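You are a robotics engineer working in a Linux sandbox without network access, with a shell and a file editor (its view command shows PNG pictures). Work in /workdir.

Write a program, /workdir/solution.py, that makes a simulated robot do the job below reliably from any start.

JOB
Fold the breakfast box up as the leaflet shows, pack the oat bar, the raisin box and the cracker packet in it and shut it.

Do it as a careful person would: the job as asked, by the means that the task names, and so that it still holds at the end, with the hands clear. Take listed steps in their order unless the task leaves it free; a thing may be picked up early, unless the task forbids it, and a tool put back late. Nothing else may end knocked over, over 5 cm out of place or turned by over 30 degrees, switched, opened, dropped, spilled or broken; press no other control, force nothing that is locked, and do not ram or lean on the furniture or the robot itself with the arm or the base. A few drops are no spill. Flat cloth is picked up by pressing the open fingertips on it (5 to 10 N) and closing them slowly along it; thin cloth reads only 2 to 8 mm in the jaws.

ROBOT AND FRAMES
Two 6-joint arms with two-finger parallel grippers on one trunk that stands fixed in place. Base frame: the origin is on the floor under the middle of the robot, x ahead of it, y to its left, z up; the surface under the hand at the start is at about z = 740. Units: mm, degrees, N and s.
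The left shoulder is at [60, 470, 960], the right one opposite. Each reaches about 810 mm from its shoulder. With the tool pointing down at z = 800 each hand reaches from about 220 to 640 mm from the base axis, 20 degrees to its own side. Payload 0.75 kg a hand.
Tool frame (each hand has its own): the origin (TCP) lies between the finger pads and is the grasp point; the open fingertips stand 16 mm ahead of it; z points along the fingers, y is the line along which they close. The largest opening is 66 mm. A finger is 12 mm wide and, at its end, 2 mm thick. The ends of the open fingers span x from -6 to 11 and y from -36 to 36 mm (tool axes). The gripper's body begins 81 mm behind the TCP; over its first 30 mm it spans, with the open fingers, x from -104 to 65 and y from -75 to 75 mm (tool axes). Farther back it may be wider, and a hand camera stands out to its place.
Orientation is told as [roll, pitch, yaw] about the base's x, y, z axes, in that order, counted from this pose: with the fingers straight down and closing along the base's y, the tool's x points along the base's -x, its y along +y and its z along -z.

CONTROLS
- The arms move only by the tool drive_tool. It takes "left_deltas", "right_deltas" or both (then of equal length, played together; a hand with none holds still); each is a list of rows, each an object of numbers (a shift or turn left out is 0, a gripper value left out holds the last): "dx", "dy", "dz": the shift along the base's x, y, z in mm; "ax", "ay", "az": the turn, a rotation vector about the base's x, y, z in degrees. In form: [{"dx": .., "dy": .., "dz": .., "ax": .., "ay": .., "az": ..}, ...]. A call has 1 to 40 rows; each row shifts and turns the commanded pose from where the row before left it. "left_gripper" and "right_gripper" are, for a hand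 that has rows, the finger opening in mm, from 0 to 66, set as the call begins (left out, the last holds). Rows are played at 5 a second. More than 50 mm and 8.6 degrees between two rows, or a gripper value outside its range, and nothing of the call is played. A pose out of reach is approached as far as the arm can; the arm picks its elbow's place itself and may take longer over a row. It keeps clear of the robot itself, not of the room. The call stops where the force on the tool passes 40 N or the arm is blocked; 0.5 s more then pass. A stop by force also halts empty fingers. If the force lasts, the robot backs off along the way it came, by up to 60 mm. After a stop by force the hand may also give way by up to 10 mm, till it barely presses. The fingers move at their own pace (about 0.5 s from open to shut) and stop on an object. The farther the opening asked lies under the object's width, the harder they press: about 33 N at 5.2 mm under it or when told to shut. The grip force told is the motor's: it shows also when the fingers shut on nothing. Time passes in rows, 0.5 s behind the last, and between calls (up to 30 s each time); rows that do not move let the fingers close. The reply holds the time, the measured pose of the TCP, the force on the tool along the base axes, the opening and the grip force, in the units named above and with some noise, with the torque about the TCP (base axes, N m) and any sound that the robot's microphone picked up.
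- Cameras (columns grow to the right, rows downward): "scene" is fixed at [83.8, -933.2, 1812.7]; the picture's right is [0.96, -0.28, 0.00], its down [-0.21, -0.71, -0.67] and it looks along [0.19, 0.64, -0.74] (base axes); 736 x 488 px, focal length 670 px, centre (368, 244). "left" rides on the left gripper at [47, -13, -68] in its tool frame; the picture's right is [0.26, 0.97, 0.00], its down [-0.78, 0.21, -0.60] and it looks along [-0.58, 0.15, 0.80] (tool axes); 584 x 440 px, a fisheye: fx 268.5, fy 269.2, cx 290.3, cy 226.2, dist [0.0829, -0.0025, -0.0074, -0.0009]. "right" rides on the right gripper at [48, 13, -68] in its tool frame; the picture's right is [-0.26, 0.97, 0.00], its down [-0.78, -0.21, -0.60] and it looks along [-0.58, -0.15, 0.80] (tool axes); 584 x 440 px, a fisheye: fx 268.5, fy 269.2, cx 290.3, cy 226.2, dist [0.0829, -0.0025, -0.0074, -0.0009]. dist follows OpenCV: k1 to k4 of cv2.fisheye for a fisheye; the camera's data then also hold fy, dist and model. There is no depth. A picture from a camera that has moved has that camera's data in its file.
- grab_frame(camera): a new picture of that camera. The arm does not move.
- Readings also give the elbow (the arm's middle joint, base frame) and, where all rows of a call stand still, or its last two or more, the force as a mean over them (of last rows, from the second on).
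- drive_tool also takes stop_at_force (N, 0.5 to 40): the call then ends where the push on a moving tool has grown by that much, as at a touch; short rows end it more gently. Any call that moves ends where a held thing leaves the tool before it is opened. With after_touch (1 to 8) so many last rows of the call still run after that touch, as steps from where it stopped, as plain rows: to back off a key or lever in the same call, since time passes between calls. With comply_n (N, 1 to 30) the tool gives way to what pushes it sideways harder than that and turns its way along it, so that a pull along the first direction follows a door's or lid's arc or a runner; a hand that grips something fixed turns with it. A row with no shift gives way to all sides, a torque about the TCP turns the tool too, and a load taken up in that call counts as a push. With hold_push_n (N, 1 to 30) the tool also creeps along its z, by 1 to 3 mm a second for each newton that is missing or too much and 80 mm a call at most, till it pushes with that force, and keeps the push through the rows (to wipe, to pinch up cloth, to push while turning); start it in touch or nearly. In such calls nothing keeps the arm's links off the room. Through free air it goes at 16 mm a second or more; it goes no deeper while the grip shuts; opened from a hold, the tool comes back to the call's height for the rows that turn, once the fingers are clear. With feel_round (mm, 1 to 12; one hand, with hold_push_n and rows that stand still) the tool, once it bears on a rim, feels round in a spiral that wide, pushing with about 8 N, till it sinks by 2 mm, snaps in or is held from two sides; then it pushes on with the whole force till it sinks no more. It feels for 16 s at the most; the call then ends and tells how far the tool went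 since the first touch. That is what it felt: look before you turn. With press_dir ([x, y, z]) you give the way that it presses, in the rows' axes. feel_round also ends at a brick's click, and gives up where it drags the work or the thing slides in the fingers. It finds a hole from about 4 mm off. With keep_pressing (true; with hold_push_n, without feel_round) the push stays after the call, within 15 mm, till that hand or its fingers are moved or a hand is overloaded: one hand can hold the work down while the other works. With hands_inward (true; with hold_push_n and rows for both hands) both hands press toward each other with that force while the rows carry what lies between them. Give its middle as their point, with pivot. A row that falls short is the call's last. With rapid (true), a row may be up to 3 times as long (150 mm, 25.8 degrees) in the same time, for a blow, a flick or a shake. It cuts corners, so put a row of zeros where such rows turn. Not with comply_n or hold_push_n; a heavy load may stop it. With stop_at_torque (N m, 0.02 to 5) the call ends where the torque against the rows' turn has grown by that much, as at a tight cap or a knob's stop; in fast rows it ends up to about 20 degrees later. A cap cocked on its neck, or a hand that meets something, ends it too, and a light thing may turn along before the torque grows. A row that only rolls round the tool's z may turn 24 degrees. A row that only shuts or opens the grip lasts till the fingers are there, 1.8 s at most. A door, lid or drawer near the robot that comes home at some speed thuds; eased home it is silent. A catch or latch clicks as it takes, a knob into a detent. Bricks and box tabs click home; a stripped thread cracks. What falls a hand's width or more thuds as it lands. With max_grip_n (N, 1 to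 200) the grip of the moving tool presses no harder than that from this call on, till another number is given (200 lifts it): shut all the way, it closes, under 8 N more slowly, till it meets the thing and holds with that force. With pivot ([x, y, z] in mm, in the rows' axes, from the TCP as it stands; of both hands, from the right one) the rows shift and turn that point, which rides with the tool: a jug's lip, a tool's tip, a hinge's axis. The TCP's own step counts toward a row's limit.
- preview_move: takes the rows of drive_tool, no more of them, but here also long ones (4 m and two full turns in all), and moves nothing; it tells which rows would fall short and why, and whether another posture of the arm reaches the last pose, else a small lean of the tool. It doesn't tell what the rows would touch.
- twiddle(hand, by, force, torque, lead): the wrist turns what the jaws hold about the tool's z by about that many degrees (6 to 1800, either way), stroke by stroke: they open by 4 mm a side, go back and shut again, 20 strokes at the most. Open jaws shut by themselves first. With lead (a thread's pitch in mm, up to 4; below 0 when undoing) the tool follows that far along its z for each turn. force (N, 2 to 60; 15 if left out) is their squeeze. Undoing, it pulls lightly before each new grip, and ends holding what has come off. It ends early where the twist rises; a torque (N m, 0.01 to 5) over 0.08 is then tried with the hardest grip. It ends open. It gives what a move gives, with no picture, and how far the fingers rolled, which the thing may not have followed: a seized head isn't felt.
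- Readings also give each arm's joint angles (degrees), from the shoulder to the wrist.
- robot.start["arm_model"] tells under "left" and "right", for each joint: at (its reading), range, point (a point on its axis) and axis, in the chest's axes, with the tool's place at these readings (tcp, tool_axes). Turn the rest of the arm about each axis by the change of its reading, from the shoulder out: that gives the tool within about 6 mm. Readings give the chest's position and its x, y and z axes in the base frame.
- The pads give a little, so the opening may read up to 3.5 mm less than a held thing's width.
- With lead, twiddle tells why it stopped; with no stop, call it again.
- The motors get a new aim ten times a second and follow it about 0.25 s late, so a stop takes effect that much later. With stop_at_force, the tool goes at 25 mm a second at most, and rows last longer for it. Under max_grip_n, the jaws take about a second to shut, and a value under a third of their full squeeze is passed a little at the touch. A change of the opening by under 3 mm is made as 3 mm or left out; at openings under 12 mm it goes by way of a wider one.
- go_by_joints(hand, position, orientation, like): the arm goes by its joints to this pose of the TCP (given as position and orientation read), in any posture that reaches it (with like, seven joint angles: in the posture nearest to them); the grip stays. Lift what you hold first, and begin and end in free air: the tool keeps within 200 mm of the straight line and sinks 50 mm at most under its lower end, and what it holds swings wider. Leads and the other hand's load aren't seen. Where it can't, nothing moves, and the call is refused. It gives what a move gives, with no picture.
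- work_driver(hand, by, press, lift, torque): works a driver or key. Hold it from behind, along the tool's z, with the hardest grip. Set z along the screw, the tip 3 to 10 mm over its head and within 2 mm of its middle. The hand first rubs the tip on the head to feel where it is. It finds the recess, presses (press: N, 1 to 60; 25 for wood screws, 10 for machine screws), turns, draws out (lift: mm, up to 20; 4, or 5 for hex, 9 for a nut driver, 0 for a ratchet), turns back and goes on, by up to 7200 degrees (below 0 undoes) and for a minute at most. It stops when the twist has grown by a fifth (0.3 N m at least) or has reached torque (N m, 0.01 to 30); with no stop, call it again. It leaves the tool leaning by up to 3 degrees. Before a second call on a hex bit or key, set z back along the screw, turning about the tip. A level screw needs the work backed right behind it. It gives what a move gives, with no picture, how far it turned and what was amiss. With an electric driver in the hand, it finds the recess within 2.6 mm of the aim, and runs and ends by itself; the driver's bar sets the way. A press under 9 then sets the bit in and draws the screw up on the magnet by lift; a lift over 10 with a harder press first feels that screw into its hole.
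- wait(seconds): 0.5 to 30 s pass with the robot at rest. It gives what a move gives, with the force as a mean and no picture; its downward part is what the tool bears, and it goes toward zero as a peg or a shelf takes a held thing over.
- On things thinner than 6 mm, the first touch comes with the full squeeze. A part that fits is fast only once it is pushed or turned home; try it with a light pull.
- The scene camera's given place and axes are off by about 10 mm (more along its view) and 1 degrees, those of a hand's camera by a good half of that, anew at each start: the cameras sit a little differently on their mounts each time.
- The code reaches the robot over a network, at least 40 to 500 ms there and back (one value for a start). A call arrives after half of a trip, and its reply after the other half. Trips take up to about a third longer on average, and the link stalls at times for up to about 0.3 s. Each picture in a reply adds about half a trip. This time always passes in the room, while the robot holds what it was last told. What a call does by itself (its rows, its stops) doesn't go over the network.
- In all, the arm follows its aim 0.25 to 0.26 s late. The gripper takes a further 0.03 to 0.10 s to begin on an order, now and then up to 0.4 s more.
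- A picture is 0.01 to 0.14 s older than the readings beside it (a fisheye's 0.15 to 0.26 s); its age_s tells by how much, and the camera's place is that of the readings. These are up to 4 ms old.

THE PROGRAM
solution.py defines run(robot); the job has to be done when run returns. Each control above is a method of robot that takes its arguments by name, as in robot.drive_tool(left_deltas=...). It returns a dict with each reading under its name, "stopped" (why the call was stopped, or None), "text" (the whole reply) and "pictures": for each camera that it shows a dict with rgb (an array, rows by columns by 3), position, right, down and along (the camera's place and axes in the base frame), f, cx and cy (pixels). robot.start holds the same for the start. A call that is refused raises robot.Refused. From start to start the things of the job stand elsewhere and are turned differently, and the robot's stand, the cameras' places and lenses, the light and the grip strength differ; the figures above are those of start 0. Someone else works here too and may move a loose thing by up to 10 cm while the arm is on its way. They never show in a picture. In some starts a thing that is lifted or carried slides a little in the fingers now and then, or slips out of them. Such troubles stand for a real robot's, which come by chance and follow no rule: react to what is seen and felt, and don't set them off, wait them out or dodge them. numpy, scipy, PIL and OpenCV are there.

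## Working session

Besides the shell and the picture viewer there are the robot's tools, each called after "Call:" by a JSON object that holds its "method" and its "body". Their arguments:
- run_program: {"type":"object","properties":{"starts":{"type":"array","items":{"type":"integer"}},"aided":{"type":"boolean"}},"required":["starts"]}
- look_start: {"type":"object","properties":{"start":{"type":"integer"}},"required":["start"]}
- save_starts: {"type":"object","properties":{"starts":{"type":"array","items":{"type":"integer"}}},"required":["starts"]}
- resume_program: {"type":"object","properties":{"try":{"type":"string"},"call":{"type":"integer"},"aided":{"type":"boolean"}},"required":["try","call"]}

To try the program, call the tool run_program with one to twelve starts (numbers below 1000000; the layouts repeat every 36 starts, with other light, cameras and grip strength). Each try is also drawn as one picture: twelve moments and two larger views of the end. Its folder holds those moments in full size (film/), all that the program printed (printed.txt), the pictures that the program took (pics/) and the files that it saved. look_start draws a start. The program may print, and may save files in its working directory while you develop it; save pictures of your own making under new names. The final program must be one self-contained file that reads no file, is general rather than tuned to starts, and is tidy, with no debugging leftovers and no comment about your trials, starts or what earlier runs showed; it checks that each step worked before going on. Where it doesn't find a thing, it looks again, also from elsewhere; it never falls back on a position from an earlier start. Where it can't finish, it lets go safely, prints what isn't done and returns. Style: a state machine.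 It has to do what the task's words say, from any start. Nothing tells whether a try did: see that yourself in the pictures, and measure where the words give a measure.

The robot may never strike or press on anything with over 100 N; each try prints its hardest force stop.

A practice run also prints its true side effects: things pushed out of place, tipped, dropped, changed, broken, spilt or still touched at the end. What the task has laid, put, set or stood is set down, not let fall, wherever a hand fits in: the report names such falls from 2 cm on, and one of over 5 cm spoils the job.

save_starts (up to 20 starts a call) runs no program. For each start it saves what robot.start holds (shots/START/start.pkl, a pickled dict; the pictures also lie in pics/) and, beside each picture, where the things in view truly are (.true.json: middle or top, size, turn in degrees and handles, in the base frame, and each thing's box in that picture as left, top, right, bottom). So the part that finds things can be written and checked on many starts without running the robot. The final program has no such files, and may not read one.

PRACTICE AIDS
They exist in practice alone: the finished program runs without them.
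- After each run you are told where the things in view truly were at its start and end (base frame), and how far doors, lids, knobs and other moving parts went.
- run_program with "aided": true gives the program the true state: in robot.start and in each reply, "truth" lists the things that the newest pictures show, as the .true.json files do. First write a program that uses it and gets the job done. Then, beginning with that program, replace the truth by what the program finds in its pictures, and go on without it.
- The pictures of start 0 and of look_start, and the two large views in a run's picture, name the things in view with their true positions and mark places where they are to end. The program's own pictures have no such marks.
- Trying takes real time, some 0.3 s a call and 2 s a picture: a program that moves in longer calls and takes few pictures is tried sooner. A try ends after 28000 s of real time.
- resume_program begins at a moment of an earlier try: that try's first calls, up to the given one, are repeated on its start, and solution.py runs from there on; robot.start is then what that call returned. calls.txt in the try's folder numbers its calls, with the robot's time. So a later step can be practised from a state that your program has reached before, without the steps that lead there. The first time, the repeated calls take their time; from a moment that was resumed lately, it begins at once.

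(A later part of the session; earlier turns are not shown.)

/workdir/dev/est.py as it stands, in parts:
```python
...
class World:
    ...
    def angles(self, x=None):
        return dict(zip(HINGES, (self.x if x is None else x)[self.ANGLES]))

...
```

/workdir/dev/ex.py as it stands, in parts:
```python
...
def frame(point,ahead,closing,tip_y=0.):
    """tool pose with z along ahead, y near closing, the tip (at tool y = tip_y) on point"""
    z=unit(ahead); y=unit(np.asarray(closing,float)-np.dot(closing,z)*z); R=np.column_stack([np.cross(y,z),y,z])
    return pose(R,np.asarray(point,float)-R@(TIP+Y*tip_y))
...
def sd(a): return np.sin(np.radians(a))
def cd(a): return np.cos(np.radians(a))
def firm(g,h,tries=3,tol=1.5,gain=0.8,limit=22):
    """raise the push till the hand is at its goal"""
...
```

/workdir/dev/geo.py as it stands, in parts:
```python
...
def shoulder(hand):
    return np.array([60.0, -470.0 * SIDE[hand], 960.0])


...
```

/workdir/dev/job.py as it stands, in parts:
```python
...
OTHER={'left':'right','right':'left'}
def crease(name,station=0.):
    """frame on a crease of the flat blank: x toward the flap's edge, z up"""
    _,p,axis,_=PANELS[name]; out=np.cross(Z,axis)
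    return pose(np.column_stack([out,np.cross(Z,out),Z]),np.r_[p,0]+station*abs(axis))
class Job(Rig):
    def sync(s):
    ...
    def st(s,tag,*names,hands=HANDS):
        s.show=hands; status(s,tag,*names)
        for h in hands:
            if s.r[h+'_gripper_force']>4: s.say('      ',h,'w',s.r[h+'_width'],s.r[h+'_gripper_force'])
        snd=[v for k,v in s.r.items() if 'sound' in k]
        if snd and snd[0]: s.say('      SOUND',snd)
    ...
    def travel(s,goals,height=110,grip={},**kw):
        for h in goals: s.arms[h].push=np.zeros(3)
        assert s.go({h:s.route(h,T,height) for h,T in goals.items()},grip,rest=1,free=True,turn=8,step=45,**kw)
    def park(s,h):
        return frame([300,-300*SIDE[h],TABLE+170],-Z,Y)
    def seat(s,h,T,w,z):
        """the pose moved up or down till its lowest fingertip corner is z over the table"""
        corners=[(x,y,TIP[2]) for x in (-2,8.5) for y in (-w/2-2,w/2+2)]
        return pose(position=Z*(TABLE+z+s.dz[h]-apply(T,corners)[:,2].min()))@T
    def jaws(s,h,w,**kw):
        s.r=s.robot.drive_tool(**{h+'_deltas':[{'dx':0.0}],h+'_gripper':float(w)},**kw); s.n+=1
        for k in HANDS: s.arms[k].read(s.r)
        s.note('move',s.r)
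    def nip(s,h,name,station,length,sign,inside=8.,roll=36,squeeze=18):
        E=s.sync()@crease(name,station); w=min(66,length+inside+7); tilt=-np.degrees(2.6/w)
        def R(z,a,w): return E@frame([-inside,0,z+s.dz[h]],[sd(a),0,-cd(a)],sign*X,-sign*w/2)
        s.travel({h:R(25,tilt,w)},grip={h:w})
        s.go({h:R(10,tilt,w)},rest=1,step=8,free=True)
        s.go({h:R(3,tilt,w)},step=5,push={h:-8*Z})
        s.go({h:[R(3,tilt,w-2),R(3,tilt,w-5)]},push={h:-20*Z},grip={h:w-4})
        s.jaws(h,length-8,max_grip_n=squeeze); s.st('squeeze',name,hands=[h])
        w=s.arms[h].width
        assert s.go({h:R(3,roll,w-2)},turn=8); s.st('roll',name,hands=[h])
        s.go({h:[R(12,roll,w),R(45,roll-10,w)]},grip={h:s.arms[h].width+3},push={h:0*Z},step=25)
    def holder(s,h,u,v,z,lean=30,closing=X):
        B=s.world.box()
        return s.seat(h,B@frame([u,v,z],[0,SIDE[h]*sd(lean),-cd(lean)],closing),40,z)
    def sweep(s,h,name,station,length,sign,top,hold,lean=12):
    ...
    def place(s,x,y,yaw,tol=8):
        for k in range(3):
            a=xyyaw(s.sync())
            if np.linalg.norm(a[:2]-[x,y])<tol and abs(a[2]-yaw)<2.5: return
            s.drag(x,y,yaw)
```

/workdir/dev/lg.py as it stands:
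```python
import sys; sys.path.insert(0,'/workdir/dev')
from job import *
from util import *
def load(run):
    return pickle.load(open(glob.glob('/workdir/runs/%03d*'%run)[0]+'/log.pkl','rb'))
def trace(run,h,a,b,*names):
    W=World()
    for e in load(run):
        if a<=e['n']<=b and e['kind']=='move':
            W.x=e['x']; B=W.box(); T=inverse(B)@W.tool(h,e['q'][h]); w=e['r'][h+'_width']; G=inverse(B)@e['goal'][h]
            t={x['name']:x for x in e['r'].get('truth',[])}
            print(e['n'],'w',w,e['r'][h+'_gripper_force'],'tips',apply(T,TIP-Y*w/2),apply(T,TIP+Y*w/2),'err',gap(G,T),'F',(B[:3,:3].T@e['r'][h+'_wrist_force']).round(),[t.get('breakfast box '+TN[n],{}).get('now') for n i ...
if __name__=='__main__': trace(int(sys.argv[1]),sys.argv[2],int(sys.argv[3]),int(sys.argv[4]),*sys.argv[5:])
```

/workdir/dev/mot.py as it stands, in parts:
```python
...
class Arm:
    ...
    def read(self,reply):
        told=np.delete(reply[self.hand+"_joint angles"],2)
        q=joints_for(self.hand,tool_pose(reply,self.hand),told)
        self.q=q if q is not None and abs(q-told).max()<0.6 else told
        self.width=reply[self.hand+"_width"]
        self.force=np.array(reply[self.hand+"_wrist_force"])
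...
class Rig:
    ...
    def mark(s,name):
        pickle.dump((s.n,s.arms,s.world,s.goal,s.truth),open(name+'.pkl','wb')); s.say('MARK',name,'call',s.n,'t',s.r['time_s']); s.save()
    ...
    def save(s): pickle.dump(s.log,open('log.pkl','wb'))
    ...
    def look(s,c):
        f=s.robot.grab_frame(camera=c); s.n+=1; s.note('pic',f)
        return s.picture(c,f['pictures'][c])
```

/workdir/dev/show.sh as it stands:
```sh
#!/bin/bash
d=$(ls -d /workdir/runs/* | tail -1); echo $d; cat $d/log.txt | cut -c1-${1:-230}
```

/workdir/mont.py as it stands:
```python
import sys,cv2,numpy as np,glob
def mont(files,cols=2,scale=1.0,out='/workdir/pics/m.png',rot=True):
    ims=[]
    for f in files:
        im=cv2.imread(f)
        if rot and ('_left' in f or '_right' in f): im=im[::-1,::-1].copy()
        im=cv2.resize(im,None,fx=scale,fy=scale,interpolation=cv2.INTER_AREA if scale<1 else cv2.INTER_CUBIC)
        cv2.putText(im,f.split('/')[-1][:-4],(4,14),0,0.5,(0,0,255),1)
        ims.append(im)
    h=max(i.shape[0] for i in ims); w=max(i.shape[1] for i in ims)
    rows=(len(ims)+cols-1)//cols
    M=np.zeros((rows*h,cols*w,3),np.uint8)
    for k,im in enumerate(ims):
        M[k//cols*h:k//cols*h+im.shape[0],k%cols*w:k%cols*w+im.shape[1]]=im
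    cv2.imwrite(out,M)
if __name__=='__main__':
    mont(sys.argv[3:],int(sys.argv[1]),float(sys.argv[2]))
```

```bash
cd /workdir; python3 - <<'E'
import re
s=open('dev/job.py').read()
old=s[s.index("    def nip("):s.index("    def holder(")]
new='''    def nip(s,h,name,station,length,sign,inside=8.,roll=36,squeeze=18):
        E=s.sync()@crease(name,station); w=min(66,length+inside+7); tilt=-np.degrees(2.6/w)
        def R(z,a,w): return E@frame([-inside,0,z+s.dz[h]],[sd(a),0,-cd(a)],sign*X,-sign*w/2)
        s.travel({h:R(25,tilt,w)},grip={h:w})
        s.go({h:R(10,tilt,w)},rest=1,step=8,free=True)
        s.go({h:R(3,tilt,w)},step=5,push={h:-8*Z})
        s.go({h:[R(3,tilt,w-2),R(3,tilt,w-5)]},push={h:-16*Z},grip={h:w-4})
        s.jaws(h,length-8,max_grip_n=squeeze); s.st('squeeze',name,hands=[h])
        w=s.arms[h].width
        s.go({h:R(3,roll,w-2)},turn=8); s.st('roll',name,hands=[h])
        s.go({h:[R(12,roll,w),R(45,roll-10,w)]},grip={h:s.arms[h].width+3},push={h:0*Z},step=25)
'''
s=s.replace(old,new); open('dev/job.py','w').write(s)
E
cat > solution.py <<'E'
import sys; sys.path.insert(0,'/workdir/dev')
from job import *
def run(robot):
    g=Job(robot,'/workdir/runs/006_start10/near.pkl'); g.dz={'left':1.3,'right':1.3}
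    try:
        g.place(392,-55,0)
        g.travel({'left':g.park('left')}); g.mark('placed')
        g.nip('right','side-',-40,48.3,1); g.nip('right','side-',-40,48.3,1,roll=40)
        g.look('right')
        g.sweep('right','side-',-40,48.3,1,149,(35,-20))
        g.look('right'); g.look('left'); g.mark('side1')
        g.place(375,-55,0)
        g.travel({'left':g.park('left')})
        g.nip('right','side+',-80,48.3,-1); g.nip('right','side+',-80,48.3,-1,roll=40)
        g.look('right')
        g.sweep('right','side+',-75,48.3,-1,149,(-35,-55),lean=15)
        g.look('right'); g.look('left'); g.mark('side2')
    except (Unreachable,AssertionError) as e: g.say('FAIL',repr(e))
    g.save()
E
```

```text
(no output)
```

Call:
{"method": "resume_program", "body": {"try": "runs/006_start10", "call": 8, "aided": true}}

```text
start 10: the program ran to its end; ended at 176 s after 88 calls; force stops 1, the hardest at 40 N; side effects: none; picture: runs/021_start10/film.png
truly, at the start (base frame, mm): breakfast box middle [335.0, -22.0, 741.0], turned 175.0 degrees; oat bar middle [253.0, 392.0, 750.0], turned -6.0 degrees; breakfast box inside top [335.0, -24.0, 743.0], turned 175.0 degrees; raisin box middle [420.0, 389.0, 749.0], turned 81.0 degrees; cracker packet middle [583.0, 158.0, 750.0], turned 11.0 degrees; breakfast box right side middle [215.0, -12.0, 741.0], turned to 0.0 degrees (shut 90.0, open 0.0); breakfast box back wall middle [324.0, -148.0, 741.0], turned to -0.0 degrees (shut 90.0, open 0.0); breakfast box front wall middle [346.0, 103.0, 741.0], turned to -0.0 degrees (shut 90.0, open 0.0); breakfast box right back ear middle [204.0, -136.0, 741.0], turned to 0.0 degrees (shut 90.0, open 0.0); breakfast box right front ear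 middle [226.0, 115.0, 741.0], turned to -0.0 degrees (shut 90.0, open 0.0); breakfast box wall top middle [348.0, 130.0, 741.0], turned to -0.0 degrees (shut 90.0, open 0.0); breakfast box left side middle [455.0, -33.0, 741.0], turned to 0.0 degrees (shut 90.0, open 0.0); breakfast box inner wall middle [351.0, 157.0, 741.0], turned to 0.0 degrees (shut 90.0, open 0.0); breakfast box left back ear middle [444.0, -158.0, 741.0], turned to 0.0 degrees (shut 90.0, open 0.0); breakfast box left front ear middle [466.0, 94.0, 741.0], turned to -0.0 degrees (shut 90.0, open 0.0); breakfast box lid middle [313.0, -268.0, 741.0], turned to 0.0 degrees (shut 90.0, open 0.0)
truly, at the end (base frame, mm): breakfast box middle [360.0, -59.0, 741.0], turned 175.0 degrees; oat bar middle [253.0, 392.0, 750.0], turned -6.0 degrees; breakfast box inside top [360.0, -61.0, 743.0], turned 175.0 degrees; raisin box middle [420.0, 389.0, 749.0], turned 81.0 degrees; cracker packet middle [583.0, 158.0, 750.0], turned 11.0 degrees; breakfast box right side middle [259.0, -50.0, 765.0], turned to 78.0 degrees (shut 90.0, open 0.0); breakfast box left back ear middle [455.0, -193.0, 764.0], turned to -12.4 degrees (shut 90.0, open 0.0); breakfast box back wall middle [349.0, -184.0, 742.0], turned to 0.0 degrees (shut 90.0, open 0.0); breakfast box left side middle [460.0, -68.0, 765.0], turned to 80.4 degrees (shut 90.0, open 0.0); breakfast box right back ear middle [246.0, -174.0, 765.0], turned to -3.9 degrees (shut 90.0, open 0.0); breakfast box front wall middle [372.0, 66.0, 742.0], turned to 0.0 degrees (shut 90.0, open 0.0); breakfast box left lid wing middle [448.0, -318.0, 742.0], turned to 0.1 degrees (shut 90.0, open 0.0); breakfast box wall top middle [374.0, 93.0, 742.0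], turned to 0.3 degrees (shut 90.0, open 0.0); breakfast box lid middle [338.0, -304.0, 741.0], turned to -0.0 degrees (shut 90.0, open 0.0); breakfast box left front ear middle [478.0, 58.0, 764.0], turned to -12.4 degrees (shut 90.0, open 0.0); breakfast box right lid wing middle [227.0, -298.0, 742.0], turned to 0.2 degrees (shut 90.0, open 0.0)
truly, parts that move: breakfast box right side turns from 90 (shut) to 0 (open) degrees: 0 at the start, 0 to 142.7 on the way, 78 at the end; breakfast box back wall turns from 90 (shut) to 0 (open) degrees: -0 at the start, -0.1 to 0.3 on the way, 0 at the end; breakfast box front wall turns from 90 (shut) to 0 (open) degrees: -0 at the start, -0.1 to 0.5 on the way, 0 at the end; breakfast box right back ear turns from 90 (shut) to 0 (open) degrees: 0 at the start, -17.6 to 0.1 on the way, -3.9 at the end; breakfast box right front ear turns from 90 (shut) to 0 (open) degrees: -0 at the start, -17.6 to -0 on the way, -3.9 at the end; breakfast box wall top turns from 90 (shut) to 0 (open) degrees: -0 at the start, -0 to 0.4 on the way, 0.3 at the end; breakfast box left side turns from 90 (shut) to 0 (open) degrees: 0 at the start, 0 to 147.5 on the way, 80.4 at the end; breakfast box inner wall turns from 90 (shut) to 0 (open) degrees: 0 at the start, 0 to 0 on the way, -0 at the end
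```

```bash
cd /workdir; dev/show.sh
```

```text
/workdir/runs/021_start10
dragged 12 box 346,-26,-5 l tip [ 26.8 110.    6.5] err [ 5.  -2.5 -2.4] F [-7  5  4] r tip [  35.6 -239.1    3.3] err [-0.  3. -3.] F [-9 -5  9]
dragged 13 box 375,-44,-2 l tip [54.2 92.6  6.2] err [ 5.2 -4.2 -2.8] F [-9  7  8] r tip [  81.6 -253.4    3.4] err [ 1.6  3.2 -2.9] F [-9 -4  8]
dragged 19 box 382,-48,-2 l tip [  7.2 119.5   6.6] err [ 3.  -1.9 -2.3] F [-7  5  5] r tip [  10.7 -234.4    3.5] err [ 1.7 -0.9 -2.8] F [-6 -4  3]
dragged 20 box 393,-53,-1 l tip [ 17.3 113.2   6.1] err [ 4.7 -1.1 -2.8] F [-8 10 10] r tip [  26.7 -236.9    3.2] err [-0.1  3.3 -3.1] F [-12  -5  14]
MARK placed call 23 t 38.4
squeeze 28 box 392,-52,-1 side- 0.2 r tip [-117.9  -42.6    2.6] err [-0.4 -2.5 -0.5] F [-2 -3 23]
       right w 53.9 16.5
STOP stopped in row 5 (right hand): the force on the tool passed its limit at 40 N (the readings are from after the stop); the commanded pose is now the measured one
roll 29 box 395,-53,-1 side- 37.6 r tip [-113.5  -43.    18.4] err [0. 0. 0.] F [6 7 3]
       right w 44.2 8.8
squeeze 35 box 397,-52,-1 side- 15.4 r tip [-118.3  -41.6    2.9] err [-0.7 -1.5 -0.2] F [-1 -3 21]
       right w 46.2 12.5
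roll 36 box 399,-50,-2 side- 58.9 r tip [-110.8  -40.3   18.8] err [-5.4 -0.1  0.2] F [-9 -9 20]
       right w 42.0 4.2
arc30 42 box 401,-51,-2 side- 34.2 r tip [-106.3  -34.6   26.3] err [1.  5.7 6.3] F [-1  1 -6]
arc149 46 box 401,-51,-2 side- 139.8 r tip [-43.  -35.3  25.7] err [-7.5  5.2 -1.1] F [-11  -7  16]
firm 48 box 402,-51,-2 side- 142.7 r tip [-41.4 -35.8  24.8] err [-5.9  4.7 -2. ] F [-10   0  12]
       right w 62.1 4.2
free 50 box 400,-50,-1 side- 78.4 l tip [ 31.2 -18.2  25.2] err [-3.6  1.7 -8.7] F [ 10 -11  -5] r tip [-79.  -39.9  81.4] err [2.5 0.5 3.3] F [ 2  3 -4]
MARK side1 call 52 t 94.2
dragged 56 box 395,-53,-1 l tip [ -8.4 123.6   6.2] err [ 5.6  1.8 -2.7] F [ 7 -3  0] r tip [  -7.9 -234.5    3.4] err [ 1.7 -1.6 -2.9] F [10  4  2]
dragged 57 box 390,-54,-1 l tip [-14.9 122.9   6.1] err [12.9  4.3 -2.9] F [10 -3  4] r tip [ -11.7 -235.8    3.4] err [ 7.5 -0.1 -2.9] F [11  3  8]
dragged 63 box 386,-55,-1 l tip [ -2.8 126.8   6.1] err [ 4.   2.5 -2.9] F [ 8 -5 -1] r tip [  -5.4 -232.4    3.4] err [-0.3 -1.7 -2.9] F [ 8  3 -3]
dragged 64 box 383,-55,0 l tip [ -6.8 126.9   6.1] err [ 6.6  3.3 -2.8] F [ 9 -4  1] r tip [  -7.3 -232.4    3.4] err [ 2.6 -1.3 -2.9] F [9 3 2]
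squeeze 72 box 380,-55,-1 side+ 1.3 r tip [118.  -82.7   2.7] err [ 0.4 -2.7 -0.4] F [0 0 7]
       right w 44.5 8.9
roll 73 box 378,-56,-2 side+ 6.3 r tip [106.7 -84.5  15.3] err [ 1.3 -4.4 -1.3] F [8 6 6]
squeeze 79 box 368,-58,-3 side+ 8.1 r tip [117.4 -82.6   2.8] err [-0.2 -2.7 -0.3] F [9 7 9]
       right w 44.9 10.1
roll 80 box 367,-58,-4 side+ 49.9 r tip [107.3 -84.3  19.2] err [ 2.4 -4.2  1.2] F [7 7 9]
       right w 44.2 12.9
arc30 86 box 361,-60,-5 side+ 26.7 r tip [110.  -74.   22.9] err [2.4 1.5 3. ] F [11  7 -7]
arc149 90 box 361,-62,-5 side+ 141.6 r tip [ 38.8 -82.8  28.1] err [ 3.4 -7.1  1.4] F [ 9  1 20]
firm 92 box 361,-62,-5 side+ 147.5 r tip [ 36.5 -82.6  25.5] err [ 1.3 -6.9 -1.2] F [ 5 -5 17]
free 94 box 360,-59,-5 side+ 80.4 l tip [-36.4 -53.   27.3] err [-1.4  1.9 -6.5] F [ 4 -5 -6] r tip [ 81.2 -75.2  76.8] err [-0.4  0.5 -1.2] F [ 1  1 -5]
MARK side2 call 96 t 174.9
```

```bash
cd /workdir; cat >> dev/job.py <<'E'
    def hold(s,h,u,v,z,lean=10,w=60):
        B=s.world.box()
        return s.seat(h,B@frame([u,v,z],[0,SIDE[h]*sd(lean),-cd(lean)],X*SIDE[h]),w,z)
    def ears(s,h,kind,top=160,r=44,hv=45):
        o=OTHER[h]; B=s.sync(); f=-SIDE[h]
        def P(tag,a,z=22,out=0):
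            k=1 if tag=='+' else -1; hinge=96.5+25/np.tan(np.radians(s.world.angles()['side'+tag]))+4*np.clip((a-90)/60,0,1)
            u=hinge-(r+out)*sd(a)+1.5*cd(a)+7*np.clip((90-a)/25,-1,1)
            return B@frame([k*u,f*(98.2+(r+out)*cd(a)+2+1.5*sd(a)),z],[0,-f*sd(25),-cd(25)],Y)
        s.travel({o:s.hold(o,0,-f*hv,30),h:P('-',-35,70)},grip={h:0,o:60})
        s.go({o:s.hold(o,0,-f*hv,12)},rest=1,step=15,free=True)
        s.go({o:s.hold(o,0,-f*hv,3)},push={o:-17*Z},step=6); s.st('hold')
        for tag in '-+':
            n=kind+tag
            s.go({h:[P(tag,-35,70),P(tag,-35)]},rest=1,step=25,free=True); s.st('start',n,hands=[h])
            s.go({h:[P(tag,a) for a in range(-20,91,10)]},step=12); s.st('90',n,'side'+tag,hands=[h])
            k=1 if tag=='+' else -1
            s.go({h:[P(tag,a) for a in range(100,top+1,10)]},step=12,push={h:B[:3,:3]@[3.3*k,-f*1.5,0]}); s.st('top',n,'side'+tag,hands=[h])
            firm(s,h,1); s.st('firm',n,'side'+tag,hands=[h])
            s.go({h:[P(tag,a) for a in range(top-20,59,-20)]+[P(tag,60,70)]},step=20,push={h:0*Z}); s.st('free',n,'side'+tag,hands=[h])
        s.go({o:s.hold(o,0,-f*hv,40)},push={o:0*Z})
E
cat > solution.py <<'E'
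import sys; sys.path.insert(0,'/workdir/dev')
from job import *
def run(robot):
    g=Job(robot,'/workdir/runs/021_start10/side2.pkl'); g.dz={'left':1.3,'right':1.3}
    try:
        g.go({'left':g.goal['left']})
        g.ears('left','fear'); g.look('left'); g.mark('fears')
        g.ears('right','bear'); g.look('right'); g.look('scene'); g.mark('bears')
    except (Unreachable,AssertionError) as e: g.say('FAIL',repr(e))
    g.save()
E
```

```text
(no output)
```

Call:
{"method": "resume_program", "body": {"try": "runs/021_start10", "call": 96, "aided": true}}

```text
start 10: the program ran to its end; ended at 245 s after 32 calls; force stops 1, the hardest at 40 N; side effects: none; picture: runs/022_start10/film.png
truly, at the start (base frame, mm): breakfast box middle [335.0, -22.0, 741.0], turned 175.0 degrees; oat bar middle [253.0, 392.0, 750.0], turned -6.0 degrees; breakfast box inside top [335.0, -24.0, 743.0], turned 175.0 degrees; raisin box middle [420.0, 389.0, 749.0], turned 81.0 degrees; cracker packet middle [583.0, 158.0, 750.0], turned 11.0 degrees; breakfast box right side middle [215.0, -12.0, 741.0], turned to 0.0 degrees (shut 90.0, open 0.0); breakfast box back wall middle [324.0, -148.0, 741.0], turned to -0.0 degrees (shut 90.0, open 0.0); breakfast box front wall middle [346.0, 103.0, 741.0], turned to -0.0 degrees (shut 90.0, open 0.0); breakfast box right back ear middle [204.0, -136.0, 741.0], turned to 0.0 degrees (shut 90.0, open 0.0); breakfast box right front ear middle [226.0, 115.0, 741.0], turned to -0.0 degrees (shut 90.0, open 0.0); breakfast box wall top middle [348.0, 130.0, 741.0], turned to -0.0 degrees (shut 90.0, open 0.0); breakfast box left side middle [455.0, -33.0, 741.0], turned to 0.0 degrees (shut 90.0, open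 0.0); breakfast box inner wall middle [351.0, 157.0, 741.0], turned to 0.0 degrees (shut 90.0, open 0.0); breakfast box left back ear middle [444.0, -158.0, 741.0], turned to 0.0 degrees (shut 90.0, open 0.0); breakfast box left front ear middle [466.0, 94.0, 741.0], turned to -0.0 degrees (shut 90.0, open 0.0); breakfast box lid middle [313.0, -268.0, 741.0], turned to 0.0 degrees (shut 90.0, open 0.0)
truly, at the end (base frame, mm): breakfast box middle [359.0, -59.0, 741.0], turned 175.0 degrees; oat bar middle [253.0, 392.0, 750.0], turned -6.0 degrees; breakfast box inside top [359.0, -61.0, 743.0], turned 175.0 degrees; raisin box middle [420.0, 389.0, 749.0], turned 81.0 degrees; cracker packet middle [583.0, 158.0, 750.0], turned 11.0 degrees; breakfast box left back ear middle [427.0, -164.0, 772.0], turned to 90.6 degrees (shut 90.0, open 0.0); breakfast box front wall middle [371.0, 66.0, 742.0], turned to 0.0 degrees (shut 90.0, open 0.0); breakfast box right front ear middle [293.0, 46.0, 773.0], turned to 89.5 degrees (shut 90.0, open 0.0); breakfast box left front ear middle [443.0, 34.0, 773.0], turned to 86.3 degrees (shut 90.0, open 0.0); breakfast box wall top middle [373.0, 93.0, 742.0], turned to 0.3 degrees (shut 90.0, open 0.0); breakfast box back wall middle [348.0, -184.0, 741.0], turned to -0.0 degrees (shut 90.0, open 0.0); breakfast box right side middle [256.0, -50.0, 765.0], turned to 73.4 degrees (shut 90.0, open 0.0); breakfast box left side middle [462.0, -68.0, 765.0], turned to 73.9 degrees (shut 90.0, open 0.0); breakfast box inner wall middle [375.0, 120.0, 742.0], turned to -0.0 degrees (shut 90.0, open 0.0); breakfast box left lid wing middle [447.0, -318.0, 742.0], turned to 0.1 degrees (shut 90.0, open 0.0); breakfast box lid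 middle [337.0, -304.0, 741.0], turned to -0.0 degrees (shut 90.0, open 0.0)
truly, parts that move: breakfast box right side turns from 90 (shut) to 0 (open) degrees: 0 at the start, 0 to 142.7 on the way, 73.4 at the end; breakfast box back wall turns from 90 (shut) to 0 (open) degrees: -0 at the start, -0.1 to 0.3 on the way, -0 at the end; breakfast box front wall turns from 90 (shut) to 0 (open) degrees: -0 at the start, -0.1 to 0.5 on the way, 0 at the end; breakfast box right back ear turns from 90 (shut) to 0 (open) degrees: 0 at the start, -17.6 to 170.3 on the way, 91.5 at the end; breakfast box right front ear turns from 90 (shut) to 0 (open) degrees: -0 at the start, -17.6 to 166.3 on the way, 89.5 at the end; breakfast box wall top turns from 90 (shut) to 0 (open) degrees: -0 at the start, -0 to 0.4 on the way, 0.3 at the end; breakfast box left side turns from 90 (shut) to 0 (open) degrees: 0 at the start, 0 to 147.5 on the way, 73.9 at the end; breakfast box inner wall turns from 90 (shut) to 0 (open) degrees: 0 at the start, 0 to 0 on the way, -0 at the end
```

```bash
cd /workdir; dev/show.sh
```

```text
/workdir/runs/022_start10
hold 100 box 360,-59,-5 l tip [-136.2  135.3   66.7] err [-0.9 -0.1 -3.2] F [1 0 1] r tip [ -0.6 -48.9   4.5] err [-0.5 -3.7 -0.6] F [-2 -3 27]
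       left w 0.0 16.8
start 101 box 360,-59,-5 fear- -3.9 l tip [-135.3  135.8   21.1] err [-0.   0.4 -0.9] F [ 1 -2  3]
       left w 0.0 15.9
90 102 box 360,-59,-5 fear- 81.6 side- 88.2 l tip [-59.3 105.1  19.7] err [-1.5  3.3 -2.2] F [-6  6  2]
       left w 0.0 17.0
top 103 box 360,-59,-5 fear- 166.3 side- 73.1 l tip [-84.2  60.3  19.9] err [-1.8  0.8 -2. ] F [ 6 -6 -4]
       left w 0.0 16.5
firm 104 box 360,-59,-5 fear- 165.8 side- 73.1 l tip [-83.8  60.2  19.3] err [-1.4  0.8 -2.7] F [ 6 -7 -5]
       left w 0.0 16.0
free 105 box 360,-59,-5 fear- 89.6 side- 73.1 l tip [-72.3 125.1  67.6] err [-0.9  1.5 -2.4] F [ 0  0 -6]
       left w 0.0 16.7
start 106 box 360,-59,-5 fear+ (-12.4) l tip [134.3 136.8  22.6] err [-0.   1.5  0.6] F [-2  2  3]
       left w 0.0 16.7
90 107 box 361,-59,-5 fear+ (-12.4) side+ 85.6 l tip [ 60.  105.3  24.7] err [3.1 3.7 2.7] F [-8  6  5]
       left w 0.0 16.9
top 108 box 361,-59,-5 fear+ (-12.4) side+ 74.1 l tip [83.2 60.7 22.9] err [1.8 1.3 1. ] F [-11   9   3]
       left w 0.0 16.4
firm 109 box 361,-59,-5 fear+ (-12.4) side+ 74.1 l tip [83.7 60.3 23.4] err [2.3 0.9 1.4] F [-7  6  3]
       left w 0.0 16.0
free 110 box 361,-59,-5 fear+ (-12.4) side+ 74.0 l tip [ 68.6 125.2  65.4] err [-1.7  1.6 -4.6] F [ 1  0 -5]
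       left w 0.0 16.8
MARK fears call 112 t 211.5
hold 115 box 360,-60,-5 l tip [-0.8 48.8  4.1] err [-0.7  3.7 -1.1] F [-3  4 24] r tip [-139.2 -138.    66.1] err [-1.6 -2.5 -3.9] F [-1 -2  1]
       right w 0.0 9.3
start 116 box 360,-60,-5 bear- -3.9 r tip [-139.9 -135.1   20.3] err [-2.2  0.4 -1.7] F [0 0 2]
       right w 0.0 9.0
90 117 box 360,-60,-5 bear- 88.3 side- 84.6 r tip [ -61.3 -103.7   20. ] err [-1.1 -2.  -2. ] F [-4 -5  3]
       right w 0.0 9.2
top 118 box 360,-60,-5 bear- 170.3 side- 73.4 r tip [-87.2 -59.9  20.2] err [-2.4 -0.5 -1.8] F [ 1 -1 -1]
       right w 0.0 9.7
firm 119 box 360,-60,-5 bear- 170.3 side- 73.4 r tip [-87.2 -60.9  19.9] err [-2.5 -1.4 -2.1] F [-3 -4  0]
       right w 0.0 9.4
free 120 box 360,-60,-5 bear- 91.5 side- 73.4 r tip [ -74.2 -124.    69.3] err [-0.5 -0.5 -0.7] F [ 0  0 -6]
       right w 0.0 9.3
start 121 box 360,-60,-5 bear+ -12.3 r tip [ 133.8 -137.6   19.8] err [-3.3 -2.1 -2.2] F [-5 -3  4]
       right w 0.0 9.2
90 122 box 360,-60,-5 bear+ 90.8 side+ 86.0 r tip [  62.9 -104.4   25.4] err [ 3.  -2.7  3.4] F [-5 -4  2]
       right w 0.0 9.6
top 123 box 360,-60,-5 bear+ 168.1 side+ 74.1 r tip [ 85.6 -58.6  23.4] err [1.3 0.7 1.4] F [-8 -6  2]
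       right w 0.0 9.3
firm 124 box 360,-60,-5 bear+ 168.4 side+ 74.0 r tip [ 85.9 -58.5  23.5] err [1.6 0.8 1.5] F [-6 -4  2]
       right w 0.0 9.3
free 125 box 360,-60,-5 bear+ 90.6 side+ 73.9 r tip [  72.7 -124.3   68.9] err [-0.6 -0.8 -1.1] F [ 0  1 -5]
       right w 0.0 8.3
MARK bears call 128 t 243.7
```

```bash
cd /workdir; python3 - <<'E'
s=open('dev/job.py').read()
old=s[s.index("    def nip("):s.index("    def holder(")]
new='''    def press(s,h,force,tries=2):
        A=s.arms[h]
        for k in range(tries):
            miss=force-A.force[2]
            if abs(miss)<3.5: break
            s.go({h:s.goal[h]},push={h:A.push-Z*np.clip(miss,-8,12)})
    def nip(s,h,name,station,length,sign,inside=8.,roll=36,squeeze=18,lean=0):
        E=s.sync()@crease(name,station); w=min(66,length+inside+7); tilt=-np.degrees(2.6/w)
        side=Y*np.tan(np.radians(lean))*np.sign(E[:3,1]@(E[:3,3]-shoulder(h)))
        def R(z,a,w): return E@frame([-inside,0,z+s.dz[h]+5*sd(lean)],side+[sd(a),0,-cd(a)],sign*np.array([cd(a),0,sd(a)]),-sign*w/2)
        s.travel({h:R(25,tilt,w)},grip={h:w})
        s.go({h:R(10,tilt,w)},rest=1,step=8,free=True)
        s.go({h:R(3,tilt,w)},step=5,push={h:-8*Z})
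        s.go({h:[R(3,tilt,w-2),R(3,tilt,w-5)]},push={h:-15*Z},grip={h:w-4})
        s.press(h,20)
        s.jaws(h,length-8,max_grip_n=squeeze); s.st('squeeze',name,hands=[h])
        w=s.arms[h].width
        s.go({h:R(3,roll,w-2)},turn=5); s.st('roll',name,hands=[h])
        s.go({h:[R(12,roll,w),R(45,roll-10,w)]},grip={h:s.arms[h].width+3},push={h:0*Z},step=25)
'''
s=s.replace(old,new)
s+='''    def front(s):
        h,o='left','right'; B=s.sync(); N=('front','top','inner')
        def P(v,z,lean,w,finger): return B@frame([0,v,z+s.dz[h]],[0,-sd(lean),-cd(lean)],Y,finger*w/2)
        s.travel({o:s.hold(o,0,-65,30),h:P(215,45,5,40,1)},grip={h:40,o:60})
        s.go({o:s.hold(o,0,-65,12),h:P(212,12,5,40,1)},rest=1,step=15,free=True)
        s.go({o:s.hold(o,0,-65,3),h:P(206,3,5,40,1)},push={o:-17*Z},step=6); s.st('hold',*N)
        def edge(a): r=98-a/12; return 101.6+r*cd(a),r*sd(a)-10
        for part in ([15,22,30],[40,50,60],[70,80,90]):
            s.go({h:[P(*edge(a),5+a/6,40,1) for a in part]},step=10); s.st('arc',*N,hands=[h])
        s.go({h:[P(85,70,20,40,1),P(72,58,20,40,1)]},step=10); s.st('over',*N,hands=[h])
        s.go({h:[P(100,80,20,40,1),P(130,95,20,40,1),P(140,125,20,40,1),P(200,125,20,40,1)]},step=20); s.st('free',*N,hands=[h])
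        s.mark('raised')
    def rollover(s):
        h,o='left','right'; B=s.world.box(); N=('front','top','inner')
        def P(v,z,lean,w,finger): return B@frame([0,v,z+s.dz[h]],[0,-sd(lean),-cd(lean)],Y,finger*w/2)
        s.go({h:[P(175,110,25,40,-1),P(165,70,25,40,-1)]},step=20,grip={h:40}); s.st('behind',*N,hands=[h])
        s.go({h:[P(130,72,25,40,-1),P(100,74,25,40,-1)]},step=12); s.st('up',*N,hands=[h])
        s.go({h:[P(82,68,25,40,-1),P(68,56,25,40,-1)]},step=8,push={h:B[:3,:3]@[0,-4,-5]}); s.st('over',*N,hands=[h])
        s.go({h:[P(103,30,20,40,1),P(103,25,5,40,1)]},step=6,push={h:B[:3,:3]@[0,-4,-10]}); s.st('down',*N,hands=[h])
        s.go({h:[P(103,14,0,30,1)]},step=6,grip={h:30},push={h:B[:3,:3]@[0,-4,-8]},max_grip_n=200); s.st('down',*N,hands=[h])
        s.go({h:[P(103,10,0,20,1),P(103,10,0,10,1)]},step=6,grip={h:0},push={h:B[:3,:3]@[0,0,-3]},rest=3); s.st('pinch',*N,hands=[h])
        s.go({h:[P(108,10,0,25,1)]},grip={h:25},push={h:0*Z},rest=2); s.st('open',*N,hands=[h])
        s.go({h:[P(108,90,0,25,1)]}); s.st('free',*N,'side+','side-')
'''
open('dev/job.py','w').write(s)
E
cat > solution.py <<'E'
import sys; sys.path.insert(0,'/workdir/dev')
from job import *
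def run(robot):
    g=Job(robot,'/workdir/runs/022_start10/bears.pkl'); g.dz={'left':1.3,'right':1.3}
    try:
        g.go({'left':g.goal['left']})
        g.travel({'right':g.park('right')})
        g.nip('left','inner',0,45.3,1,inside=10,lean=12); g.look('left')
        g.nip('left','inner',0,45.3,1,inside=10,lean=12,roll=40); g.look('left'); g.mark('nipped')
        g.front(); g.look('left'); g.look('right'); g.rollover(); g.look('left'); g.mark('front')
    except (Unreachable,AssertionError) as e: g.say('FAIL',repr(e))
    g.save()
E
```

```text
(no output)
```

Call:
{"method": "resume_program", "body": {"try": "runs/022_start10", "call": 128, "aided": true}}

```text
start 10: the program ran to its end; ended at 320 s after 37 calls; force stops 2, the hardest at 40 N; side effects: early box is still touched; picture: runs/023_start10/film.png
truly, at the start (base frame, mm): breakfast box middle [335.0, -22.0, 741.0], turned 175.0 degrees; oat bar middle [253.0, 392.0, 750.0], turned -6.0 degrees; breakfast box inside top [335.0, -24.0, 743.0], turned 175.0 degrees; raisin box middle [420.0, 389.0, 749.0], turned 81.0 degrees; cracker packet middle [583.0, 158.0, 750.0], turned 11.0 degrees; breakfast box right side middle [215.0, -12.0, 741.0], turned to 0.0 degrees (shut 90.0, open 0.0); breakfast box back wall middle [324.0, -148.0, 741.0], turned to -0.0 degrees (shut 90.0, open 0.0); breakfast box front wall middle [346.0, 103.0, 741.0], turned to -0.0 degrees (shut 90.0, open 0.0); breakfast box right back ear middle [204.0, -136.0, 741.0], turned to 0.0 degrees (shut 90.0, open 0.0); breakfast box right front ear middle [226.0, 115.0, 741.0], turned to -0.0 degrees (shut 90.0, open 0.0); breakfast box wall top middle [348.0, 130.0, 741.0], turned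 to -0.0 degrees (shut 90.0, open 0.0); breakfast box left side middle [455.0, -33.0, 741.0], turned to 0.0 degrees (shut 90.0, open 0.0); breakfast box inner wall middle [351.0, 157.0, 741.0], turned to 0.0 degrees (shut 90.0, open 0.0); breakfast box left back ear middle [444.0, -158.0, 741.0], turned to 0.0 degrees (shut 90.0, open 0.0); breakfast box left front ear middle [466.0, 94.0, 741.0], turned to -0.0 degrees (shut 90.0, open 0.0); breakfast box lid middle [313.0, -268.0, 741.0], turned to 0.0 degrees (shut 90.0, open 0.0)
truly, at the end (base frame, mm): breakfast box middle [363.0, -68.0, 741.0], turned 175.0 degrees; oat bar middle [253.0, 392.0, 750.0], turned -6.0 degrees; breakfast box inside top [363.0, -70.0, 743.0], turned 175.0 degrees; raisin box middle [420.0, 389.0, 749.0], turned 81.0 degrees; cracker packet middle [583.0, 158.0, 750.0], turned 11.0 degrees; breakfast box inner wall middle [375.0, 60.0, 810.0], turned to 41.7 degrees (shut 90.0, open 0.0); breakfast box back wall middle [351.0, -193.0, 741.0], turned to 0.0 degrees (shut 90.0, open 0.0); breakfast box wall top middle [375.0, 62.0, 784.0], turned to 4.0 degrees (shut 90.0, open 0.0); breakfast box right back ear middle [277.0, -160.0, 772.0], turned to 86.5 degrees (shut 90.0, open 0.0); breakfast box left back ear middle [430.0, -173.0, 772.0], turned to 90.5 degrees (shut 90.0, open 0.0); breakfast box front wall middle [374.0, 47.0, 761.0], turned to 55.1 degrees (shut 90.0, open 0.0); breakfast box left front ear middle [447.0, 25.0, 773.0], turned to 86.4 degrees (shut 90.0, open 0.0); breakfast box right front ear middle [298.0, 37.0, 772.0], turned to 89.6 degrees (shut 90.0, open 0.0); breakfast box right side middle [261.0, -58.0, 765.0], turned to 75.3 degrees (shut 90.0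, open 0.0); breakfast box left side middle [465.0, -78.0, 765.0], turned to 74.3 degrees (shut 90.0, open 0.0); breakfast box lid middle [339.0, -313.0, 741.0], turned to -0.0 degrees (shut 90.0, open 0.0)
truly, parts that move: breakfast box right side turns from 90 (shut) to 0 (open) degrees: 0 at the start, 0 to 88.2 on the way, 75.3 at the end; breakfast box back wall turns from 90 (shut) to 0 (open) degrees: -0 at the start, -0 to 0.2 on the way, 0 at the end; breakfast box front wall turns from 90 (shut) to 0 (open) degrees: -0 at the start, -0.4 to 99.2 on the way, 55.1 at the end; breakfast box right back ear turns from 90 (shut) to 0 (open) degrees: 0 at the start, -3.9 to 170.3 on the way, 86.5 at the end; breakfast box right front ear turns from 90 (shut) to 0 (open) degrees: -0 at the start, -0 to 138.9 on the way, 89.6 at the end; breakfast box wall top turns from 90 (shut) to 0 (open) degrees: -0 at the start, -1 to 14.1 on the way, 4 at the end; breakfast box left side turns from 90 (shut) to 0 (open) degrees: 0 at the start, 0 to 86 on the way, 74.3 at the end; breakfast box inner wall turns from 90 (shut) to 0 (open) degrees: 0 at the start, -0.1 to 83.2 on the way, 41.7 at the end
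```

```bash
cd /workdir; dev/show.sh
```

```text
/workdir/runs/023_start10
squeeze 135 box 360,-58,-5 inner -0.1 l tip [ -1.6 174.9   3.7] err [-1.6  0.1 -0.4] F [-6  4 22]
       left w 52.5 15.6
roll 136 box 359,-58,-5 inner 32.9 l tip [ -1.3 169.7  19.4] err [-1.2  3.1 -0.8] F [-6  8 22]
       left w 46.9 15.8
squeeze 143 box 359,-57,-5 inner 11.1 l tip [ -1.3 174.8   3.6] err [-1.2  0.1 -0.6] F [-3  2 19]
       left w 49.6 15.5
roll 144 box 359,-60,-5 inner 50.7 l tip [ -0.7 167.5  19.7] err [-0.4  3.1 -0.9] F [-7 11 20]
       left w 41.7 8.3
MARK nipped call 146 t 283.7
hold 149 box 358,-60,-5 front 0.1 top -1.0 inner 17.1 l tip [  1.  187.1   5.8] err [ 1.   1.1 -0.2] F [-3  3  3] r tip [ -3.1 -67.9   4.3] err [-2.9 -2.8 -0.9] F [-2 -4 29]
arc 150 box 358,-60,-5 front 6.7 top 4.6 inner 29.5 l tip [  0.2 169.7  38.4] err [ 0.3  4.9 -4.1] F [ 1  1 -6]
arc 151 box 358,-59,-5 front 21.3 top 12.7 inner 48.5 l tip [  0.1 137.2  70.8] err [ 0.3  8.2 -6.2] F [-2  4 -4]
arc 152 box 358,-59,-5 front 54.7 top 14.1 inner 59.8 l tip [ 0.6 85.4 88.8] err [0.6 2.6 0.2] F [-9  9  3]
over 153 box 358,-59,-5 front 74.1 top 13.3 inner 83.2 l tip [ 0.  52.4 70.3] err [-0.1 -0.8  4.2] F [-6  7  7]
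free 154 box 358,-59,-5 front 34.2 top 2.5 inner 41.6 l tip [  0.5 179.9 132.8] err [ 0.5 -1.3 -0.4] F [ 9 -6 -2]
MARK raised call 154 t 302.3
behind 157 box 358,-59,-5 front 34.2 top (2.5) inner 41.6 l tip [  1.1 184.1  63.1] err [1.1 0.9 0.3] F [1 1 3]
up 158 box 358,-59,-5 front 65.0 top (2.5) inner 60.8 l tip [  2.4 123.6  65.2] err [ 2.4  5.5 -1.6] F [-8  7  3]
over 159 box 358,-59,-5 front 93.9 top (2.5) inner 71.1 l tip [ 1.9 86.3 51.5] err [1.8 0.3 2.6] F [-6  7 10]
STOP stopped in row 5 (left hand): the force on the tool passed its limit at 40 N (the readings are from after the stop); the commanded pose is now the measured one
down 160 box 359,-60,-5 front 94.1 top (2.5) inner 68.2 l tip [ 3.5 84.8 52.7] err [0. 0. 0.] F [ 5 -2  4]
STOP stopped in row 7 (left hand): the force on the tool passed its limit at 40 N (the readings are from after the stop); the commanded pose is now the measured one
down 161 box 362,-63,-6 front 93.7 top (2.5) inner 72.5 l tip [ 7.  78.8 55.3] err [0. 0. 0.] F [ 6 -7  5]
pinch 162 box 363,-68,-5 front 99.2 top (2.5) inner 63.9 l tip [12.1 78.1 57.7] err [ 11.1 -18.7  46.6] F [ 4 -9 26]
       left w 0.0 16.0
open 163 box 363,-68,-5 front 97.1 top (2.5) inner 64.4 l tip [12.2 78.7 58. ] err [ 11.2 -15.8  46.9] F [-12  10  30]
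free 164 box 363,-68,-5 front 71.7 top (2.5) inner 45.4 side+ 74.3 side- 75.3 l tip [  8.5 100.5  93.9] err [8.4 4.9 2.7] F [ 1 -1 -4] r tip [  1.3 -69.9   5.2] err [ 1.4 -4.9 -0.1] F [-1 -1  2]
MARK front call 165 t 319.0
```

```bash
cd /workdir; cat > dev/t11.py <<'E'
from lg import *
for run in range(10,22):
    try: L=load(run)
    except Exception as e: continue
    out=[]
    for e in L:
        t={x['name']:x for x in e['r'].get('truth',[])}
        for tag in '+-':
            g=lambda n: t.get('breakfast box '+TN[n+tag],{}).get('now')
            if (g('side') or 0)>100 or min(g('fear') or 0,g('bear') or 0)<-2:
                o=(tag,g('side'),g('fear'),g('bear'))
                if o not in out: out.append(o)
    if out: print(run,out[:14])
E
cd dev; python3 t11.py; cd ..; ls runs/023_start10/pics runs/023_start10/film; python3 mont.py 3 0.8 runs/023_start10/pics/*left.png runs/023_start10/pics/*right.png
```

```text
13 [('+', 105.1, None, 0.1), ('+', 105.3, None, 0.1), ('+', 104.5, None, 0.1), ('+', 120.2, None, 0.1), ('+', 120.8, None, 0.1), ('+', 121.7, None, 0.1), ('+', 134.9, None, -1.0), ('+', 135.6, None, -2.2), ('+', 136.3, None, -3.4), ('+', 136.5, None, -4.1), ('+', 141.1, None, -11.4), ('+', 146.3, None, -25.6), ('+', 150.4, None, -39.6), ('+', 160.0, None, -74.3)]
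15 [('+', 134.7, -0.7, -0.7), ('+', 140.5, -10.0, -10.0), ('+', 142.4, -16.3, -16.3), ('+', 143.3, -19.0, -19.0), ('+', 80.5, -6.0, -6.0), ('+', 80.4, -6.0, -6.0), ('+', None, None, -6.0)]
18 [('+', 122.9, 0.0, 0.1), ('+', 141.6, -11.9, -11.8), ('+', 146.1, -25.2, -25.2), ('+', 148.5, -33.8, -33.7), ('+', 81.0, -16.7, -16.7), ('+', 80.9, -16.7, -16.7), ('+', 80.9, None, -16.7), ('+', 80.8, -16.7, -16.7), ('+', 80.8, None, -16.7)]
19 [('+', 123.3, 0.0, 0.1), ('+', 140.7, -10.3, -10.3), ('+', 144.7, -21.6, -21.6), ('+', 147.0, -27.9, -27.9), ('+', 80.4, -10.9, -10.9), ('+', 80.3, -10.9, -10.9)]
21 [('-', 111.2, -0.0, 0.1), ('-', 139.8, -8.6, -8.6), ('-', 142.2, -16.2, -16.1), ('-', 142.7, -17.6, -17.6), ('-', 78.5, -3.9, -3.9), ('-', 78.4, -3.9, -3.9), ('-', None, -3.9, -3.9), ('-', 78.3, -3.9, -3.9), ('-', 78.3, None, -3.9), ('-', 78.2, None, -3.9), ('-', 78.1, None, -3.9), ('-', 78.0, None, -3.9), ('+', 122.9, 0.2, 0.3), ('+', 141.6, -11.9, -11.9)]
runs/023_start10/film:
00_175s.png
01_185s.png
02_196s.png
03_207s.png
04_219s.png
05_231s.png
06_244s.png
07_263s.png
08_279s.png
09_294s.png
10_311s.png
11_320s.png

runs/023_start10/pics:
163_scene.json
163_scene.png
174_left.json
174_left.png
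183_left.json
183_left.png
193_left.json
193_left.png
194_right.json
194_right.png
204_left.json
204_left.png
```

View /workdir/pics/m.png

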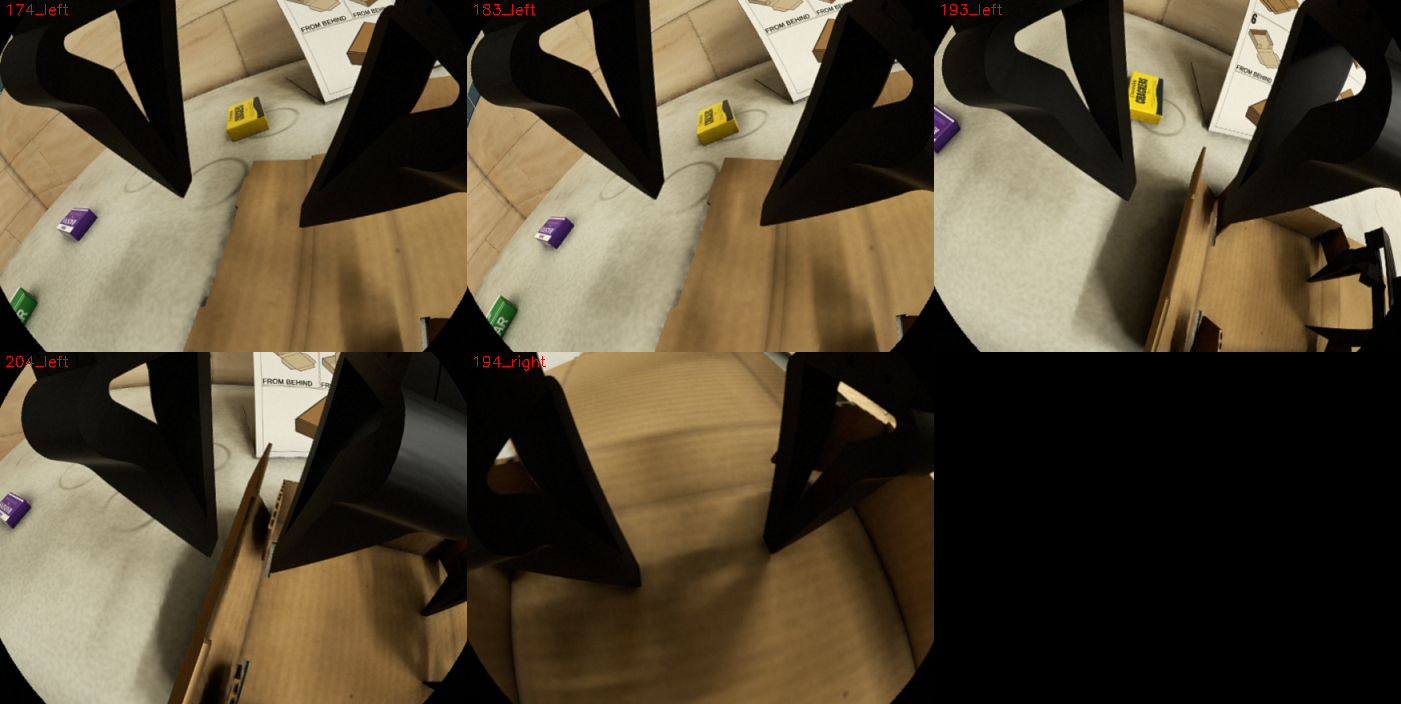

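```bash
cd /workdir; python3 - <<'E'
s=open('dev/job.py').read()
old=s[s.index("    def front("):]
new='''    def poke(s,h,v):
        B=s.world.box(); f=-SIDE[h]
        for k,tag in ((-1,'-'),(1,'+')):
            def P(u,z): return B@frame([k*u,v,z],[0,-f*sd(20),-cd(20)],Y)
            s.go({h:[P(130,75),P(130,30)]},grip={h:0},step=25,free=True,rest=1)
            s.go({h:[P(102,30)]},step=8,push={h:-k*4*B[:3,0]}); s.st('poke','side'+tag,hands=[h])
            s.go({h:[P(130,30),P(130,75)]},step=15,push={h:0*Z}); s.st('poked','side'+tag,hands=[h])
    def front(s):
        h,o='left','right'; B=s.sync(); N=('front','top','inner')
        def P(v,z,lean,w,finger): return B@frame([0,v,z+s.dz[h]],[0,-sd(lean),-cd(lean)],Y,finger*w/2)
        s.travel({o:s.hold(o,0,-65,30),h:P(150,90,5,40,1)},grip={h:40,o:60})
        s.go({o:s.hold(o,0,-65,12)},rest=1,step=15,free=True)
        s.go({o:s.hold(o,0,-65,3)},push={o:-14*Z},step=6); s.st('hold',*N)
        s.poke(h,55); s.mark('poked')
        s.go({h:[P(215,75,5,40,1),P(212,12,5,40,1)]},rest=1,step=25,free=True,grip={h:40})
        s.go({h:P(206,3,5,40,1)},step=6)
        def edge(a): r=98-a/12; return 101.6+r*cd(a),r*sd(a)-10
        for part in ([15,22,30],[40,50,60],[70,80,90]):
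            s.go({h:[P(*edge(a),5+a/6,40,1) for a in part]},step=10); s.st('arc',*N,hands=[h])
        s.go({h:[P(130,95,20,40,1),P(140,125,20,40,1),P(200,125,20,40,1)]},step=20); s.st('free',*N,hands=[h])
        s.mark('raised')
    def rollover(s):
        h,o='left','right'; B=s.world.box(); N=('front','top','inner','side+','side-','fear+','fear-')
        def P(v,z,lean,w,finger): return B@frame([0,v,z+s.dz[h]],[0,-sd(lean),-cd(lean)],Y,finger*w/2)
        s.go({h:[P(185,110,25,40,-1),P(180,62,25,40,-1)]},step=20,grip={h:40}); s.st('behind',*N,hands=[h])
        s.go({h:[P(140,72,25,40,-1),P(105,76,25,40,-1)]},step=12); s.st('up',*N,hands=[h])
        s.go({h:[P(85,68,25,40,-1)]},step=8,push={h:B[:3,:3]@[0,-2,-3]}); s.st('over',*N,hands=[h])
        s.go({h:[P(70,56,25,40,-1)]},step=8,push={h:B[:3,:3]@[0,-2,-5]}); s.st('over',*N,hands=[h]); s.mark('over')
        for z in (48,42,36,30):
            s.go({h:[P(70,z,25,40,-1)]},step=3,push={h:B[:3,:3]@[0,-2,-8]}); s.st('down',*N,hands=[h])
'''
s=s.replace(old,new)
open('dev/job.py','w').write(s)
E
cat > solution.py <<'E'
import sys; sys.path.insert(0,'/workdir/dev')
from job import *
def run(robot):
    g=Job(robot,'/workdir/runs/023_start10/nipped.pkl'); g.dz={'left':1.3,'right':1.3}
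    try:
        g.go({'left':g.goal['left']})
        g.front(); g.look('scene'); g.rollover(); g.look('left'); g.look('right'); g.mark('front')
    except (Unreachable,AssertionError) as e: g.say('FAIL',repr(e))
    g.save()
E
```

```text
(no output)
```

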